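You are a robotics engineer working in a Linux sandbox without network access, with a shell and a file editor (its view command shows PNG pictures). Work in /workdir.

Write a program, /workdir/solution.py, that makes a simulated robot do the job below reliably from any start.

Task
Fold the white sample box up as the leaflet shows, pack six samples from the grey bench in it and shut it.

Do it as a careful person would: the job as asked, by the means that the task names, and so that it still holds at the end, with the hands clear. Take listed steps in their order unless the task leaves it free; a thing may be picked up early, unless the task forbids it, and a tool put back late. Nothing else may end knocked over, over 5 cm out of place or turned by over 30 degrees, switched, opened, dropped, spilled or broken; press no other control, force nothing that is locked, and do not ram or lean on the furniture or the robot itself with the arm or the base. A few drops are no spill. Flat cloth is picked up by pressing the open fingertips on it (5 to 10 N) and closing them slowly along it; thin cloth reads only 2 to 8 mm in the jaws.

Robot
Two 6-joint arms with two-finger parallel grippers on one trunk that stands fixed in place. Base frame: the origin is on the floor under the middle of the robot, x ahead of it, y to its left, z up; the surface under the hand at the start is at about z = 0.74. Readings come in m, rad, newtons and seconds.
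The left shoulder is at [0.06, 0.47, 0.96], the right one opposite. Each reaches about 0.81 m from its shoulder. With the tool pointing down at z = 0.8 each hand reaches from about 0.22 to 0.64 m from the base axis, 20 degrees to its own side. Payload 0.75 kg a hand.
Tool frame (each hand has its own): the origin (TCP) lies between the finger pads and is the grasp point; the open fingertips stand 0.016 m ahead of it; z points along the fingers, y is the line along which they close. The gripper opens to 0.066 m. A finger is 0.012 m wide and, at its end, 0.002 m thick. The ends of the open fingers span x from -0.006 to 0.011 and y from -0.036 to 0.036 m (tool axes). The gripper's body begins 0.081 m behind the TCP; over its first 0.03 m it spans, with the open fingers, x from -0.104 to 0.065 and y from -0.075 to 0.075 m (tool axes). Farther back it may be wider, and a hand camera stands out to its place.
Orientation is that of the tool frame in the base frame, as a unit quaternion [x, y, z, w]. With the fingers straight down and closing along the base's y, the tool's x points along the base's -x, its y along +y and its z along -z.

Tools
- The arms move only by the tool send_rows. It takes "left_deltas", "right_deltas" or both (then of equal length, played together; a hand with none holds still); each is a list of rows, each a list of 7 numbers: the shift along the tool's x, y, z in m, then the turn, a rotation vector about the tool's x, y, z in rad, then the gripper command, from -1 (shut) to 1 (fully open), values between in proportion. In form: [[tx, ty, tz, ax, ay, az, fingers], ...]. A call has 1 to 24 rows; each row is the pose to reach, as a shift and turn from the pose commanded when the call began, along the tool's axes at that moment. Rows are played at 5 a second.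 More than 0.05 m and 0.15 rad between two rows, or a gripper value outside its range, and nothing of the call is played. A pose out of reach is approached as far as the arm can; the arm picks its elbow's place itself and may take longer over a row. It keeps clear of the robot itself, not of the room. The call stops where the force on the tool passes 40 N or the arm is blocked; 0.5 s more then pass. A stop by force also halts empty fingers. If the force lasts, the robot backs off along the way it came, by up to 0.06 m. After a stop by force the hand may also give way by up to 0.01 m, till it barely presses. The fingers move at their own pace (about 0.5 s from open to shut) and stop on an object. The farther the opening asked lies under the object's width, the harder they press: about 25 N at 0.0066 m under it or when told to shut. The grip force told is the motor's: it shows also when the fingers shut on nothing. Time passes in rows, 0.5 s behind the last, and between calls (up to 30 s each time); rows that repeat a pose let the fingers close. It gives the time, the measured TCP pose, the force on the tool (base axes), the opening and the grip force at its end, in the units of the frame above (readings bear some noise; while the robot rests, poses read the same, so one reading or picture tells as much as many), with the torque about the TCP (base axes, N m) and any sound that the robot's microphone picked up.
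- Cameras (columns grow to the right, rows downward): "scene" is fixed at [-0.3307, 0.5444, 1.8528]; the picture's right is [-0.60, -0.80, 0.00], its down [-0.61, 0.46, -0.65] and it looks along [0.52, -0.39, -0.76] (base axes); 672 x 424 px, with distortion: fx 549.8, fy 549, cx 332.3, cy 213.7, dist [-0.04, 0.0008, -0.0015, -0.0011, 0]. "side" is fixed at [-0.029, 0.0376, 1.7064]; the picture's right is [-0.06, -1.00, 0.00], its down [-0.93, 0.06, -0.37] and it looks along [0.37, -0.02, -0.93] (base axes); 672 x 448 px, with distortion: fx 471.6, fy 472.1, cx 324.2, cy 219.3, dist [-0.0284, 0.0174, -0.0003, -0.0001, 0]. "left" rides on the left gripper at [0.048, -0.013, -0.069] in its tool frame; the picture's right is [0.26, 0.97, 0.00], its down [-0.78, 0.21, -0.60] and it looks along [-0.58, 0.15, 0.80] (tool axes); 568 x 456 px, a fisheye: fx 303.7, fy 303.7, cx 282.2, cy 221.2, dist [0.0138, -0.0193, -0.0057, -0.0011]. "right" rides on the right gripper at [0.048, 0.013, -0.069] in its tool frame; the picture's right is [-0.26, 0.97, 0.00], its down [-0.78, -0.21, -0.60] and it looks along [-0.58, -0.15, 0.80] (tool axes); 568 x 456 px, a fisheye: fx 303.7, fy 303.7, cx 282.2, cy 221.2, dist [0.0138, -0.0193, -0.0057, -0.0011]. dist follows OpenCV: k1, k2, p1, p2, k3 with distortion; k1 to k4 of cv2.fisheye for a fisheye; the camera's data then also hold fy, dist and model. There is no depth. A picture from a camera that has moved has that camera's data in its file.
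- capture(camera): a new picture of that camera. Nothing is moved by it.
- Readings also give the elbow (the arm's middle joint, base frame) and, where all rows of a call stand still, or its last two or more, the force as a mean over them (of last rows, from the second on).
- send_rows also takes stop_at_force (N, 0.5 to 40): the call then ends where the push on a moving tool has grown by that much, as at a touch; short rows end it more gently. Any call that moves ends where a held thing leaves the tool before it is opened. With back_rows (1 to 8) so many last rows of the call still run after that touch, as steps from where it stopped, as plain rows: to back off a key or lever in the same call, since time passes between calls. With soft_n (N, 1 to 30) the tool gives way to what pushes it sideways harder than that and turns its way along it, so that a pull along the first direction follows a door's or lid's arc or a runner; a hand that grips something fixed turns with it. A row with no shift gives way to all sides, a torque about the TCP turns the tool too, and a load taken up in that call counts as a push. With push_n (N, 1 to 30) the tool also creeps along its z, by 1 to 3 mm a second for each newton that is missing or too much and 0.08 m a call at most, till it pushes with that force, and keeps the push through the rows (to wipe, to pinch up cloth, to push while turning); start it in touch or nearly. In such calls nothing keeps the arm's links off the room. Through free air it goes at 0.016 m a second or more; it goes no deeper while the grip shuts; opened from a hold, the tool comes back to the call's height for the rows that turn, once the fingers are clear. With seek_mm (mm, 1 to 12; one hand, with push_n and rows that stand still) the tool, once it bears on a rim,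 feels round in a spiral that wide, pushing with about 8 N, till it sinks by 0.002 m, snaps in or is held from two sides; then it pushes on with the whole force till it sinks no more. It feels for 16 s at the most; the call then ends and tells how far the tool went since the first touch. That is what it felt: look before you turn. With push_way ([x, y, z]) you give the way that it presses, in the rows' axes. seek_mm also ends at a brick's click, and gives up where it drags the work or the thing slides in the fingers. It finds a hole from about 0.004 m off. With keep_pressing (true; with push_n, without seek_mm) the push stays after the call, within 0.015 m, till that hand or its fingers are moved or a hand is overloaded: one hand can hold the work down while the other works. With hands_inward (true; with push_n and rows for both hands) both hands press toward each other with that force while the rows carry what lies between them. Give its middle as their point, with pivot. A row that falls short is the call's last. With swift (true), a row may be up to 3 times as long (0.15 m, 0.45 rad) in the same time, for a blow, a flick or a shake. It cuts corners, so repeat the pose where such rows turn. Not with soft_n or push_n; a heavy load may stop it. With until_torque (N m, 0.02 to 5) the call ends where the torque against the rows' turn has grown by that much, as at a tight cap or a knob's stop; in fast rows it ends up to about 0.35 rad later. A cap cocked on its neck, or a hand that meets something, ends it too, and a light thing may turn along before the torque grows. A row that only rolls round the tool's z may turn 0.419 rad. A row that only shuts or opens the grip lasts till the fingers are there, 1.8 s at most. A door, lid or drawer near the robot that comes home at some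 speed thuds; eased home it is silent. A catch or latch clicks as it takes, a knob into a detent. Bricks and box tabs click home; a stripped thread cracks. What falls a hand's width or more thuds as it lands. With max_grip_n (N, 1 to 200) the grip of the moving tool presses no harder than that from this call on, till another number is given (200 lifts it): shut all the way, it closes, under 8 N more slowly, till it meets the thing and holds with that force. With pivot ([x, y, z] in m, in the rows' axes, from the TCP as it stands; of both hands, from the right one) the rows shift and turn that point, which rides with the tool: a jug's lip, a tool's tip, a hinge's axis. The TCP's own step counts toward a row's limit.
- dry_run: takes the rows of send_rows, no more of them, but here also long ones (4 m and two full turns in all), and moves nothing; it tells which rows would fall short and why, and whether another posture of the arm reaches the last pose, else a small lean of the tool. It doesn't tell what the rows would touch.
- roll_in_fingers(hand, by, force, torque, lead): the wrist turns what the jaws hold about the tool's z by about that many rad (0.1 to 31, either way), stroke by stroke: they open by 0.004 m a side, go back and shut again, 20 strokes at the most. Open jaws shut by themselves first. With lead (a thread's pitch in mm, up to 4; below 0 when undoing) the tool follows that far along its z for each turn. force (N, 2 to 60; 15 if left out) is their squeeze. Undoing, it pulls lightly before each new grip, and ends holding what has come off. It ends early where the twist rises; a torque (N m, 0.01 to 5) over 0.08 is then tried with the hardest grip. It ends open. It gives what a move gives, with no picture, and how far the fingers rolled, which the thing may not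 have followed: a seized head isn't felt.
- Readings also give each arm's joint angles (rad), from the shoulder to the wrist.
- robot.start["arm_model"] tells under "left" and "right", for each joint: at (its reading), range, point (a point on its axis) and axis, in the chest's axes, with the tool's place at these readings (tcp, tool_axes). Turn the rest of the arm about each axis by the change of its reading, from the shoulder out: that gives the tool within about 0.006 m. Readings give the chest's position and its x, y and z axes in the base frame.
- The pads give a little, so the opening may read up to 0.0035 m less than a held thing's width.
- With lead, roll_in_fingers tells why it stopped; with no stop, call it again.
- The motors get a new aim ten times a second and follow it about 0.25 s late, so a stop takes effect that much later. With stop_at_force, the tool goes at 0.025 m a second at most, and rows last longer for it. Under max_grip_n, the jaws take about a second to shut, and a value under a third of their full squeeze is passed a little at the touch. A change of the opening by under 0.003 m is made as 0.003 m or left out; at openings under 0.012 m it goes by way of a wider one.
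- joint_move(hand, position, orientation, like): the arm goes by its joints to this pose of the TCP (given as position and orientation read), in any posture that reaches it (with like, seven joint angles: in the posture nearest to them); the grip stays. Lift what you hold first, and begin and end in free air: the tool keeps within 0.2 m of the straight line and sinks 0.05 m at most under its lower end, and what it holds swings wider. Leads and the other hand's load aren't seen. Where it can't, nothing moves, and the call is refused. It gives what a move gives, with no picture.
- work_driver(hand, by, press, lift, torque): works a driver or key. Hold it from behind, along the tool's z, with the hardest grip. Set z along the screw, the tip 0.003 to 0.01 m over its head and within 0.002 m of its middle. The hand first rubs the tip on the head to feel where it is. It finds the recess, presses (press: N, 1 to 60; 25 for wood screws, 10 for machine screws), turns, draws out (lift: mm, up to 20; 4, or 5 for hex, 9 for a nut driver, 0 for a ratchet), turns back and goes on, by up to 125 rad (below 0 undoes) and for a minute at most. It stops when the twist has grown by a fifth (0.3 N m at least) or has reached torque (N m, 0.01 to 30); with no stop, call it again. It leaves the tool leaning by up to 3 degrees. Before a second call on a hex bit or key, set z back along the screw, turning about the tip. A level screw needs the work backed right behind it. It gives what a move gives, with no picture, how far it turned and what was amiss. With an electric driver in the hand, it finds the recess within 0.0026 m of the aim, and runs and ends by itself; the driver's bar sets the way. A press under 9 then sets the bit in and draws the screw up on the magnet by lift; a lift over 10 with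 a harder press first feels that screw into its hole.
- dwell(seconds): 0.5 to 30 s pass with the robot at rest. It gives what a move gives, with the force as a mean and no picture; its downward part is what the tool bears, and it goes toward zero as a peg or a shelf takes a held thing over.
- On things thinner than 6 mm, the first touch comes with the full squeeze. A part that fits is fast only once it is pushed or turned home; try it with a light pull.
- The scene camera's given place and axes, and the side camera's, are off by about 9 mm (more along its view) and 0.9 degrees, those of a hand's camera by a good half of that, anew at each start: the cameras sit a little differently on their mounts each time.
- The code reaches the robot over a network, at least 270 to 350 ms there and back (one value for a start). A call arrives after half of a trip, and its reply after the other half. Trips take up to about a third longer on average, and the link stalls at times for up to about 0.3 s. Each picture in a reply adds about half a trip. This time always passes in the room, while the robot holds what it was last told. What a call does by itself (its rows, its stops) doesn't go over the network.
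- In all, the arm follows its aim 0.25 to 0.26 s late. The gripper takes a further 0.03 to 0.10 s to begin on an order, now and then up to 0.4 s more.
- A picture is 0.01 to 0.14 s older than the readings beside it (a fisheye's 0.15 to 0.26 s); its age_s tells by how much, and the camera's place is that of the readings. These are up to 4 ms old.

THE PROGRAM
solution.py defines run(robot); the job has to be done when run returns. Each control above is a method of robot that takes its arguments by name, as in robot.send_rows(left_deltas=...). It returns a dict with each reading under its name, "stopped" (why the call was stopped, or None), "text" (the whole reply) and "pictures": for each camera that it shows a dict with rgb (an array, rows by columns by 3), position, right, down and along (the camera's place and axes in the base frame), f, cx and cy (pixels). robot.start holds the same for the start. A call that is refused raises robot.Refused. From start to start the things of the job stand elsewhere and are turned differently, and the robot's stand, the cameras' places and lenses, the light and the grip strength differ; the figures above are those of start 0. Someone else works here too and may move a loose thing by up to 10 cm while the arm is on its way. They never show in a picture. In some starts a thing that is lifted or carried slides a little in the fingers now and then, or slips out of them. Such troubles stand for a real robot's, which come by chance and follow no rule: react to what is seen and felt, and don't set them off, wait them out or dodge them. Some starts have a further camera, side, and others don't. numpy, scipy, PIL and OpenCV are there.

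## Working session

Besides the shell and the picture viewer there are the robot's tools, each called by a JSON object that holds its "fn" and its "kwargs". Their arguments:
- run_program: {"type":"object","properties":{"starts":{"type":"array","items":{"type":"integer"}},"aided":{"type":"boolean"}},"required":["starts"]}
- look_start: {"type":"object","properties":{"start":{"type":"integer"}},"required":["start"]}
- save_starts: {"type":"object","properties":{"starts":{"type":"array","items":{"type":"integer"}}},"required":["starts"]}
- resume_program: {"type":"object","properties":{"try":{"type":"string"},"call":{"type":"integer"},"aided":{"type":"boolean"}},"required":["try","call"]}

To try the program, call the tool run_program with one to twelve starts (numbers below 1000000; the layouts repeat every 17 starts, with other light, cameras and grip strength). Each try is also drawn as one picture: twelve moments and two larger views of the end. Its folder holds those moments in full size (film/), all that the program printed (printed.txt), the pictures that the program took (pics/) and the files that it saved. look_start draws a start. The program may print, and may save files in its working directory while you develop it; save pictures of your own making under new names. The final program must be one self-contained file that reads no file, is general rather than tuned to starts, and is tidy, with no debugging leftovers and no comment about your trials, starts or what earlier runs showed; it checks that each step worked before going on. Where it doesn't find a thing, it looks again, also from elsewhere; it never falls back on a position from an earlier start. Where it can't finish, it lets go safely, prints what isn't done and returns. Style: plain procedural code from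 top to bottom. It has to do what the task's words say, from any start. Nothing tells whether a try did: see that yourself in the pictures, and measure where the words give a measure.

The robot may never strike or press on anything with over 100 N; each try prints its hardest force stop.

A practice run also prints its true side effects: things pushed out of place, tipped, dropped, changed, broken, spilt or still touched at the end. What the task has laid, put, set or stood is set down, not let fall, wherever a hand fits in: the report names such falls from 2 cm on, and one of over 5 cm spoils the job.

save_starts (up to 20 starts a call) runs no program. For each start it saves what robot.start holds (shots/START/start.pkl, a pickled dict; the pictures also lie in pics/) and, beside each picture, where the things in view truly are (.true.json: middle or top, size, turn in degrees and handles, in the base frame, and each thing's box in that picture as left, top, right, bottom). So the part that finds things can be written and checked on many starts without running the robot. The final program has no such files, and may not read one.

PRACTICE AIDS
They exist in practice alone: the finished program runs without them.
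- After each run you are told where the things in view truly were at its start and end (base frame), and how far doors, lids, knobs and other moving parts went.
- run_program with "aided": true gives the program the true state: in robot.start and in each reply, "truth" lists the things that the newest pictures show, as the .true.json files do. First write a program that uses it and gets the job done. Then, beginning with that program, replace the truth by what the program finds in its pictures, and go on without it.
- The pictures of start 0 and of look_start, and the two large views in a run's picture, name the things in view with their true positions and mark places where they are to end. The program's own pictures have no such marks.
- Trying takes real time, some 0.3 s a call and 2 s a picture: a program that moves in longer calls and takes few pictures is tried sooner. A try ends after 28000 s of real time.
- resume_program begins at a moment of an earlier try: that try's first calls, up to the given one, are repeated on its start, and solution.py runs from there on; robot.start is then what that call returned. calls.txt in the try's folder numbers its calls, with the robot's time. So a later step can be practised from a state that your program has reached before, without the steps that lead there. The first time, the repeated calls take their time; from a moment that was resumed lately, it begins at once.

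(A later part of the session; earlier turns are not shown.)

```bash
cd /workdir && ls && wc -l src/*.py exp.py
```

```text
__pycache__
ba.py
build.sh
dev.py
errm.py
errm2.py
exp.py
exp_a.py
exp_trial.py
fing.py
flat.py
kin.py
lg.py
mont.py
mot0.py
off.py
ov.py
pics
res.py
runs
shots
solution.py
src
start0
t_cal.py
t_find.py
t_fric.py
t_kp.py
t_kp2.py
tmp
top.py
  214 src/a_geom.py
  224 src/b_see.py
   73 src/bb_find.py
  185 src/c_move.py
  399 src/d_job.py
  166 src/x_dev.py
   99 exp.py
 1360 total
```

```bash
cd /workdir && cat src/a_geom.py src/c_move.py
```

```text
"""Fold the sample box as its leaflet shows, pack the six samples in it and shut it."""
import re

import cv2
import numpy as np
from scipy import ndimage
from scipy.spatial.transform import Rotation

HANDS = ("left", "right")
BENCH = 0.74
CARD = 0.003
MM = 0.001
X, Y, Z = np.eye(3)
S = {}


class Stuck(Exception):
    """A step that could not be finished."""


# ---------------------------------------------------------------- frames

def turn(axis, degrees):
    return Rotation.from_rotvec(np.radians(degrees) * np.asarray(axis, float)).as_matrix()


def frame(R=np.eye(3), p=(0, 0, 0)):
    T = np.eye(4)
    T[:3, :3], T[:3, 3] = R, p
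    return T


def inv(T):
    return frame(T[:3, :3].T, -T[:3, :3].T @ T[:3, 3])


def put(T, points):
    return np.asarray(points, float) @ T[:3, :3].T + T[:3, 3]


def unit(v):
    return np.asarray(v, float) / (np.linalg.norm(v, axis=-1, keepdims=True) + 1e-12)


def spin(v):
    return cv2.Rodrigues(np.array(v, float))[0]


def rotvec(R):
    return Rotation.from_matrix(R).as_rotvec()


def small(e):
    """The frame of a rotation vector and a shift."""
    return frame(spin(e[:3]), e[3:])


def about(point, axis, degrees):
    R = turn(axis, degrees)
    return frame(R, point - R @ point)


def shifted(T, by):
    return frame(T[:3, :3], T[:3, 3] + by)


def blend(A, B, t):
    return frame(A[:3, :3] @ spin(t * rotvec(A[:3, :3].T @ B[:3, :3])), A[:3, 3] * (1 - t) + B[:3, 3] * t)


def twists(T):
    """The six motions of a frame about and along its own axes, as columns (turn, speed at the origin)."""
    axes = T[:3, :3].T
    return np.r_[np.c_[axes, np.cross(T[:3, 3], axes)], np.c_[0 * axes, axes]].T


# ---------------------------------------------------------------- arms

SIGN = {"left": np.array([-1, 1, 1, -1, 1, -1.0]), "right": np.ones(6)}
SHOULDER = {"left": np.array([0.06, 0.47, 0.96]), "right": np.array([0.06, -0.47, 0.96])}
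LOW = np.array([-3.05, -1.81, 0.2, -3.05, -1.83, -3.05])
HIGH = np.array([3.05, 1.22, 3.1, 3.05, 2.19, 3.05])
FLANGE = frame([[0, 0, 1], [0, 1, 0], [-1, 0, 0]], [0.1998, 0, 0])
AXES = (Z, Y, Y, X, Y, X)
LINKS = (np.eye(4), frame(turn(Y, -90), [0.06, 0, 0.3]), frame(p=[0.3, 0, 0]), np.eye(4), np.eye(4), FLANGE)
GIVE = np.array([0.012, 0.0038, 0.0044, 0.03, 0.02, 0.05])
TIP = np.array([0.0035, 0, 0.016])
JAW = 0.066


def chain(hand, q, errors=np.zeros(42)):
    """The frames before each joint and that of the tool; each carries six small errors."""
    T, frames = frame(p=SHOULDER[hand]), []
    for j, angle in enumerate(q * SIGN[hand]):
        T = T @ small(errors[6 * j:6 * j + 6])
        frames.append(T)
        T = T @ frame(spin(AXES[j] * angle)) @ LINKS[j]
    return frames + [T @ small(errors[36:42])]


def joints_for(hand, T, like=None):
    """Joint angles for a tool pose (the nearest stretch if out of reach); the wrist is turned as in `like`."""
    R = T[:3, :3] @ FLANGE[:3, :3].T
    w = T[:3, 3] - R[:, 0] * FLANGE[0, 3] - SHOULDER[hand]
    upper, crook = np.hypot(0.06, 0.3), np.arctan2(0.06, 0.3)
    d = np.clip(np.linalg.norm(w), 0.02, upper + 0.29999)
    waist = np.arctan2(w[1], w[0])
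    lift = np.arctan2(np.hypot(w[0], w[1]), w[2]) - np.arccos((upper ** 2 + d * d - 0.09) / (2 * upper * d)) - crook
    elbow = np.pi - np.arccos((upper ** 2 + 0.09 - d * d) / (0.6 * upper)) + crook
    M = (spin(Z * waist) @ spin(Y * (lift + elbow - np.pi / 2))).T @ R
    roll, pitch, twist = np.arctan2(M[1, 0], -M[2, 0]), np.arccos(np.clip(M[0, 0], -1, 1)), np.arctan2(M[0, 1], M[0, 2])
    q = np.array([waist, lift, elbow, roll, pitch, twist]) * SIGN[hand]
    flipped = q - np.pi * np.sign(q) * [0, 0, 0, 1, 0, 1] - 2 * q * [0, 0, 0, 0, 1, 0]
    return q if like is None or abs(q - like).sum() <= abs(flipped - like).sum() else flipped


def slack(q):
    """How far the joints are from their nearest limit, in rad."""
    return min((q - LOW).min(), (HIGH - q).min())


# ---------------------------------------------------------------- the box (mm, as it lies flat)

def mirrored(points):
    return [(-x, y) for x, y in points[::-1]]


def symmetric(points):
    return points + mirrored(points)


SIDE = [(96.5, -78.5), (141.4, -78.5), (141.4, 78.5), (96.5, 78.5)]
FRONT_EAR = [(99.5, -135.6), (130.1, -135.6), (139.5, -117.1), (139.5, -78.5), (99.5, -78.5)]
BACK_EAR = [(99.5, 78.5), (139.4, 78.5), (139.4, 111), (129.3, 130.8), (99.5, 130.8)]
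WING = [(92.5, 133.9), (100.3, 136.7), (109.4, 143.6), (118.4, 155.4), (128.7, 174.6), (128.7, 258.4), (92.5, 272.5)]
# name: parent, a point of the crease, its axis, the outline
PANELS = {
    "base": (None, (0, 0), Z, symmetric([(96.5, -81.5), (96.5, 81.5)])),
    "left side": ("base", (-96.5, 0), Y, mirrored(SIDE)),
    "right side": ("base", (96.5, 0), -Y, SIDE),
    "left front ear": ("left side", (0, -78.5), -X, mirrored(FRONT_EAR)),
    "right front ear": ("right side", (0, -78.5), -X, FRONT_EAR),
    "left back ear": ("left side", (0, 78.5), X, mirrored(BACK_EAR)),
    "right back ear": ("right side", (0, 78.5), X, BACK_EAR),
    "front wall": ("base", (0, -81.5), -X, symmetric([(97.5, -126.5), (97.5, -81.5)])),
    "wall top": ("front wall", (0, -126.5), -X, symmetric([(94, -133.5), (94, -126.5)])),
    "inner wall": ("wall top", (0, -133.5), -X, symmetric([(90.8, -175.5), (93.6, -133.5)])),
    "back wall": ("base", (0, 81.5), X, symmetric([(96.5, 81.5), (96.5, 126.5)])),
    "lid": ("back wall", (0, 126.5), X, symmetric([(92.5, 126.5), (92.5, 279.5)])),
    "left lid wing": ("lid", (-92.5, 0), Y, mirrored(WING)),
    "right lid wing": ("lid", (92.5, 0), -Y, WING),
    "lid flap": ("lid", (0, 279.5), X, symmetric([(87, 279.5), (75.4, 315.6)])),
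}
NAMES = list(PANELS)
FOLDS = NAMES[1:]


def crease(name):
    """A point of the crease and its axis, in the flat blank."""
    _, (x, y), axis, _ = PANELS[name]
    return np.array([x * MM, y * MM, CARD / 2]), axis


def panel_frames(base, angles):
    """Where each panel has carried the flat blank's frame; angles in degrees by name."""
    frames = {"base": base}
    for name in FOLDS:
        frames[name] = frames[PANELS[name][0]] @ about(*crease(name), angles[name])
    return frames


def hangs_on(name, fold):
    return name is not None and (name == fold or hangs_on(PANELS[name][0], fold))


def rim_points():
    """Points along every panel's outline: panel, place, outward normal, and whether they lie on a crease."""
    rows = []
    for index, name in enumerate(NAMES):
        corners = np.array(PANELS[name][3]) * MM
        creases = [crease(n) for n in FOLDS if name in (n, PANELS[n][0])]
        for a, b in zip(corners, np.roll(corners, -1, 0)):
            length = np.linalg.norm(b - a)
            way = (b - a) / length
            for s in np.linspace(0.0025, length - 0.0025, int(length / 0.005)) if length > 0.008 else []:
                p = np.r_[a + way * s, CARD / 2]
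                joined = any(np.linalg.norm(np.cross(p - c, axis)) < 1e-4 for c, axis in creases)
                if name == "inner wall" and p[1] < -0.175:
                    if min(abs(abs(p[0]) - 0.0345), abs(abs(p[0]) - 0.0705)) < 0.003:
                        continue
                    p[1] -= CARD * (0.0345 < abs(p[0]) < 0.0705)
                rows.append([index, *p, way[1], -way[0], 0, joined])
    rows = np.array(rows)
    return rows[:, 0].astype(int), rows[:, 1:4], rows[:, 4:7], rows[:, 7] > 0


RIM_PANEL, RIM_PLACE, RIM_NORMAL, RIM_CREASE = rim_points()
CARRIES = np.array([[hangs_on(name, fold) for fold in FOLDS] for name in NAMES])


def first_hit(frames, eye, ways, skip=None):
    """For rays from the eye: the distance to the first panel met (inf if none) and its index."""
    best, which = np.full(len(ways), np.inf), np.full(len(ways), -1)
    for index, name in enumerate(NAMES):
        T = frames[name]
        o, d = put(inv(T), eye), ways @ T[:3, :3]
        t = (CARD / 2 - o[2]) / (d[:, 2] + 1e-12)
        at = o[:2] + t[:, None] * d[:, :2]
        corners = np.array(PANELS[name][3]) * MM
        edges = np.roll(corners, -1, 0) - corners
        inside = ((at[:, None, 1] - corners[:, 1]) * edges[:, 0] >= (at[:, None, 0] - corners[:, 0]) * edges[:, 1]).all(1)
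        nearer = inside & (t > 0) & (t < best) & (skip != index)
        best[nearer], which[nearer] = t[nearer], index
    return best, which


# ---------------------------------------------------------------- moving

def joint_lags(hand, q):
    """How far each joint sags under the arm's weight, and how far its friction holds it back, in rad."""
    frames = chain(hand, q)
    points = np.array([frames[1][:3, 3], frames[2][:3, 3], frames[4][:3, 3], put(frames[6], [-0.015, 0, -0.1])])
    weights = np.array([4.0, 6.1, 6.9, 6.1])
    load = np.zeros(6)
    for j, first in ((1, 0), (2, 1), (3, 3), (4, 3)):
        load[j] = np.cross(weights[first:] @ (points[first:] - frames[j][:3, 3]), -Z) @ frames[j][:3, :3] @ AXES[j] * SIGN[hand][j]
    return load * [0, 0.0026, 0.0025, 0.012, 0.012, 0], [0.0035, 0.003, 0.004, 0.002, 0.002, 0.005] + abs(load) * [0, 0.0013, 0.0013, 0, 0, 0]


def note(reply):
    S["reply"] = reply
    for hand in HANDS:
        q = np.delete(reply[hand + "_joint angles"], 2)
        S["q"][hand] = joints_for(hand, frame(chain(hand, q)[-1][:3, :3], reply[hand + "_position"] + S["tcp_fix"][hand] @ chain(hand, q)[-1][:3, :3].T), q)
    return reply


def begin(robot):
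    start = robot.start
    S.update(robot=robot, q={}, aim={}, goal={}, drag={}, strain={}, mount={}, tcp_fix={}, opening={}, pins={}, adrift=set(HANDS))
    begin_estimate()
    for hand in HANDS:
        model = start["arm_model"][hand]
        q = np.delete(model["at"], 2)
        T = chain(hand, q)[-1]
        S["mount"][hand] = inv(T) @ given_pose(start["pictures"][hand])
        S["tcp_fix"][hand] = (T[:3, 3] - model["tcp"] - start["chest position"]) @ T[:3, :3]
        S["q"][hand], S["goal"][hand], S["opening"][hand] = q, q, JAW
        S["drag"][hand] = S["strain"][hand] = np.zeros(6)
    S["reply"] = start


def solve(hand, T, like):
    """The joint readings at which the tool truly is at T."""
    q = joints_for(hand, T, like)
    for _ in range(3):
        q = joints_for(hand, T @ inv(true_tool(hand, q)) @ chain(hand, q)[-1], q)
    return q


def where(hand):
    return true_tool(hand, S["q"][hand])


def meant(hand):
    return true_tool(hand, S["goal"][hand])


def told(hand, q):
    """The pose to command for joint angles q."""
    return chain(hand, q)[-1] @ frame(p=-S["tcp_fix"][hand])


def swing(hand, T):
    """Go to T by the joints, through free air. After this the commanded pose is known exactly."""
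    q = solve(hand, T, S["goal"][hand])
    aim = told(hand, q - joint_lags(hand, q)[0])
    S["adrift"].discard(hand)
    note(S["robot"].joint_move(hand=hand, position=aim[:3, 3].tolist(), like=np.insert(q, 2, 0).tolist(),
                               orientation=Rotation.from_matrix(aim[:3, :3]).as_quat().tolist()))
    S["aim"][hand], S["goal"][hand], S["drag"][hand], S["strain"][hand] = aim, q, np.zeros(6), np.zeros(6)


def between(A, B, step=0.025, degrees=6):
    count = int(max(np.linalg.norm(B[:3, 3] - A[:3, 3]) / step, np.degrees(np.linalg.norm(rotvec(A[:3, :3].T @ B[:3, :3]))) / degrees)) + 1
    return [blend(A, B, (k + 1) / count) for k in range(count)]


def row(T, opening=None, force=None, at=None):
    """One row: the tool's true pose, the jaws' opening, and a force that the hand is to exert at a point."""
    return T, opening, np.zeros(6) if force is None else np.r_[np.cross(put(T, TIP) if at is None else at, force), force]


def command(hand, T, opening, wrench):
    """The pose and grip to command for a row. It leads the joints' sag and friction, and the force asked for."""
    q = solve(hand, T, S["goal"][hand])
    strain = GIVE * SIGN[hand] * [wrench @ twists(F)[:, :3] @ axis for F, axis in zip(chain(hand, q), AXES)]
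    S["drag"][hand] = np.clip(S["drag"][hand] + (q + strain - S["goal"][hand] - S["strain"][hand]) / 0.002, -1, 1)
    S["goal"][hand], S["strain"][hand] = q, strain
    S["opening"][hand] = S["opening"][hand] if opening is None else opening
    sag, friction = joint_lags(hand, q)
    return told(hand, q + strain - sag + 0.9 * friction * S["drag"][hand]), np.clip(2 * S["opening"][hand] / JAW - 1, -1, 1)


def play(paths, **options):
    """Play rows, {hand: [row, ...]}, while a hand that pins keeps pressing. False if the robot stopped short."""
    steps, last = [], dict(S["aim"])
    for k in range(max(len(path) for path in paths.values())):
        aims = {hand: command(hand, *path[min(k, len(path) - 1)]) for hand, path in paths.items()}
        parts = max(len(between(last[hand], aim, 0.048, 8.4)) for hand, (aim, _) in aims.items())
        steps += [dict(S["pins"], **{hand: (blend(last[hand], aim, (i + 1) / parts), grip) for hand, (aim, grip) in aims.items()}) for i in range(parts)]
        last = {hand: aim for hand, (aim, _) in aims.items()}
    while steps:
        now, steps, rows = steps[:24], steps[24:], {}
        for hand in now[0]:
            deltas = [(inv(S["aim"][hand]) @ step[hand][0], step[hand][1]) for step in now]
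            rows[hand + "_deltas"] = [[*D[:3, 3].tolist(), *rotvec(D[:3, :3]).tolist(), float(grip)] for D, grip in deltas]
            S["aim"][hand] = now[-1][hand][0]
        reply = note(S["robot"].send_rows(**rows, **options))
        if reply["stopped"] or any("out of reach" in key for key in reply):
            for hand in HANDS if reply["stopped"] else paths:
                S["aim"][hand] = told(hand, S["q"][hand] - joint_lags(hand, S["q"][hand])[0])
                S["adrift"].add(hand)
            if "left the tool" not in str(reply["stopped"]):
                for hand in set(HANDS) - set(S["pins"]):
                    S["goal"][hand], S["strain"][hand] = S["q"][hand], np.zeros(6)
                return False
            steps = now[max(0, int(re.search(r"row (\d+)", reply["text"]).group(1)) - 2):] + steps
    return True


def move(hand, T, opening=None, step=0.025, **options):
    return play({hand: [row(pose, opening) for pose in between(meant(hand), T, step)]}, **options)


def settle(hand, T, within=0.0008, tries=3):
    """Bring the fingertips to T against the joints' friction."""
    for _ in range(tries):
        if np.linalg.norm(put(where(hand), TIP) - put(T, TIP)) < within:
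            break
        q = solve(hand, T, S["goal"][hand])
        miss = q - S["q"][hand]
        sag, friction = joint_lags(hand, q)
        lead = joints_for(hand, S["aim"][hand] @ frame(p=S["tcp_fix"][hand]), q) - S["q"][hand] + sag
        way = np.sign(miss) * (abs(miss) > 0.0008)
        lead = np.where(way == 0, lead, way * np.maximum(lead * way, 0.8 * friction))
        aim = told(hand, q - sag + lead)
        delta = inv(S["aim"][hand]) @ aim
        row = np.r_[delta[:3, 3], rotvec(delta[:3, :3]), np.clip(2 * S["opening"][hand] / JAW - 1, -1, 1)].tolist()
        S["aim"][hand], S["goal"][hand], S["drag"][hand] = aim, q, np.clip(lead / friction, -1, 1)
        note(S["robot"].send_rows(**{hand + "_deltas": [row, row]}))


def picture(name):
    return prepare(name, S["robot"].capture(camera=name)["pictures"][name])


def pose_at(point, along, closing):
    """The tool pose with the middle of its fingertips at a point, its fingers and its jaws in these directions."""
    z = unit(along)
    y = unit(np.asarray(closing, float) - z * np.dot(closing, z))
    R = np.array([np.cross(y, z), y, z]).T
    return frame(R, point - R @ TIP)


def view_pose(hand, target, distance, along, closing):
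    """The tool pose whose camera has the target a little above the middle of its picture."""
    R = pose_at(target, along, closing)[:3, :3]
    return frame(R, target - R @ (S["mount"][hand][:3, 3] + distance * unit(S["mount"][hand][:3, :3] @ [0, -0.25, 1])))


def finger_at(point, along, closing, opening):
    """The tool pose with the inner edge of one fingertip at a point; the other finger lies toward `closing`."""
    T = pose_at(point, along, closing)
    return shifted(T, T[:3, 1] * opening / 2)


def flipped(T, stalk):
    """The same grip, turned so that the side with the long camera stalk faces that way."""
    if T[:3, 0] @ stalk <= 0:
        return T
    return pose_at(put(T, TIP), T[:3, 2], -T[:3, 1])


def travel(hand, T, opening=None, height=0.09):
    """Up, across by the joints with the fingertips at least this high, and down to T."""
    start = meant(hand)
    up, over = (shifted(P, Z * max(0, BENCH + height - put(P, TIP)[2])) for P in (start, T))
    a, b = solve(hand, up, S["goal"][hand]), solve(hand, over, None)
    across = [true_tool(hand, q) for q in np.linspace(a, b, 13)]
    count = max(len(between(P, Q, 0.04 / 12, 7.5 / 12)) for P, Q in zip(across, across[1:]))
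    across = [true_tool(hand, q) for q in np.linspace(a, b, count + 1)[1:]]
    across = [shifted(P, Z * max(0, BENCH + height - put(P, TIP)[2])) for P in across]
    rows = [row(P) for P in between(start, up, 0.02)]
    if hand in S["adrift"] and play({hand: rows}):
        swing(hand, up)
        rows = []
    if not play({hand: rows + [row(P, opening) for P in across + between(over, T, 0.02)]}):
        raise Stuck(f"the {hand} hand was stopped on its way")
```

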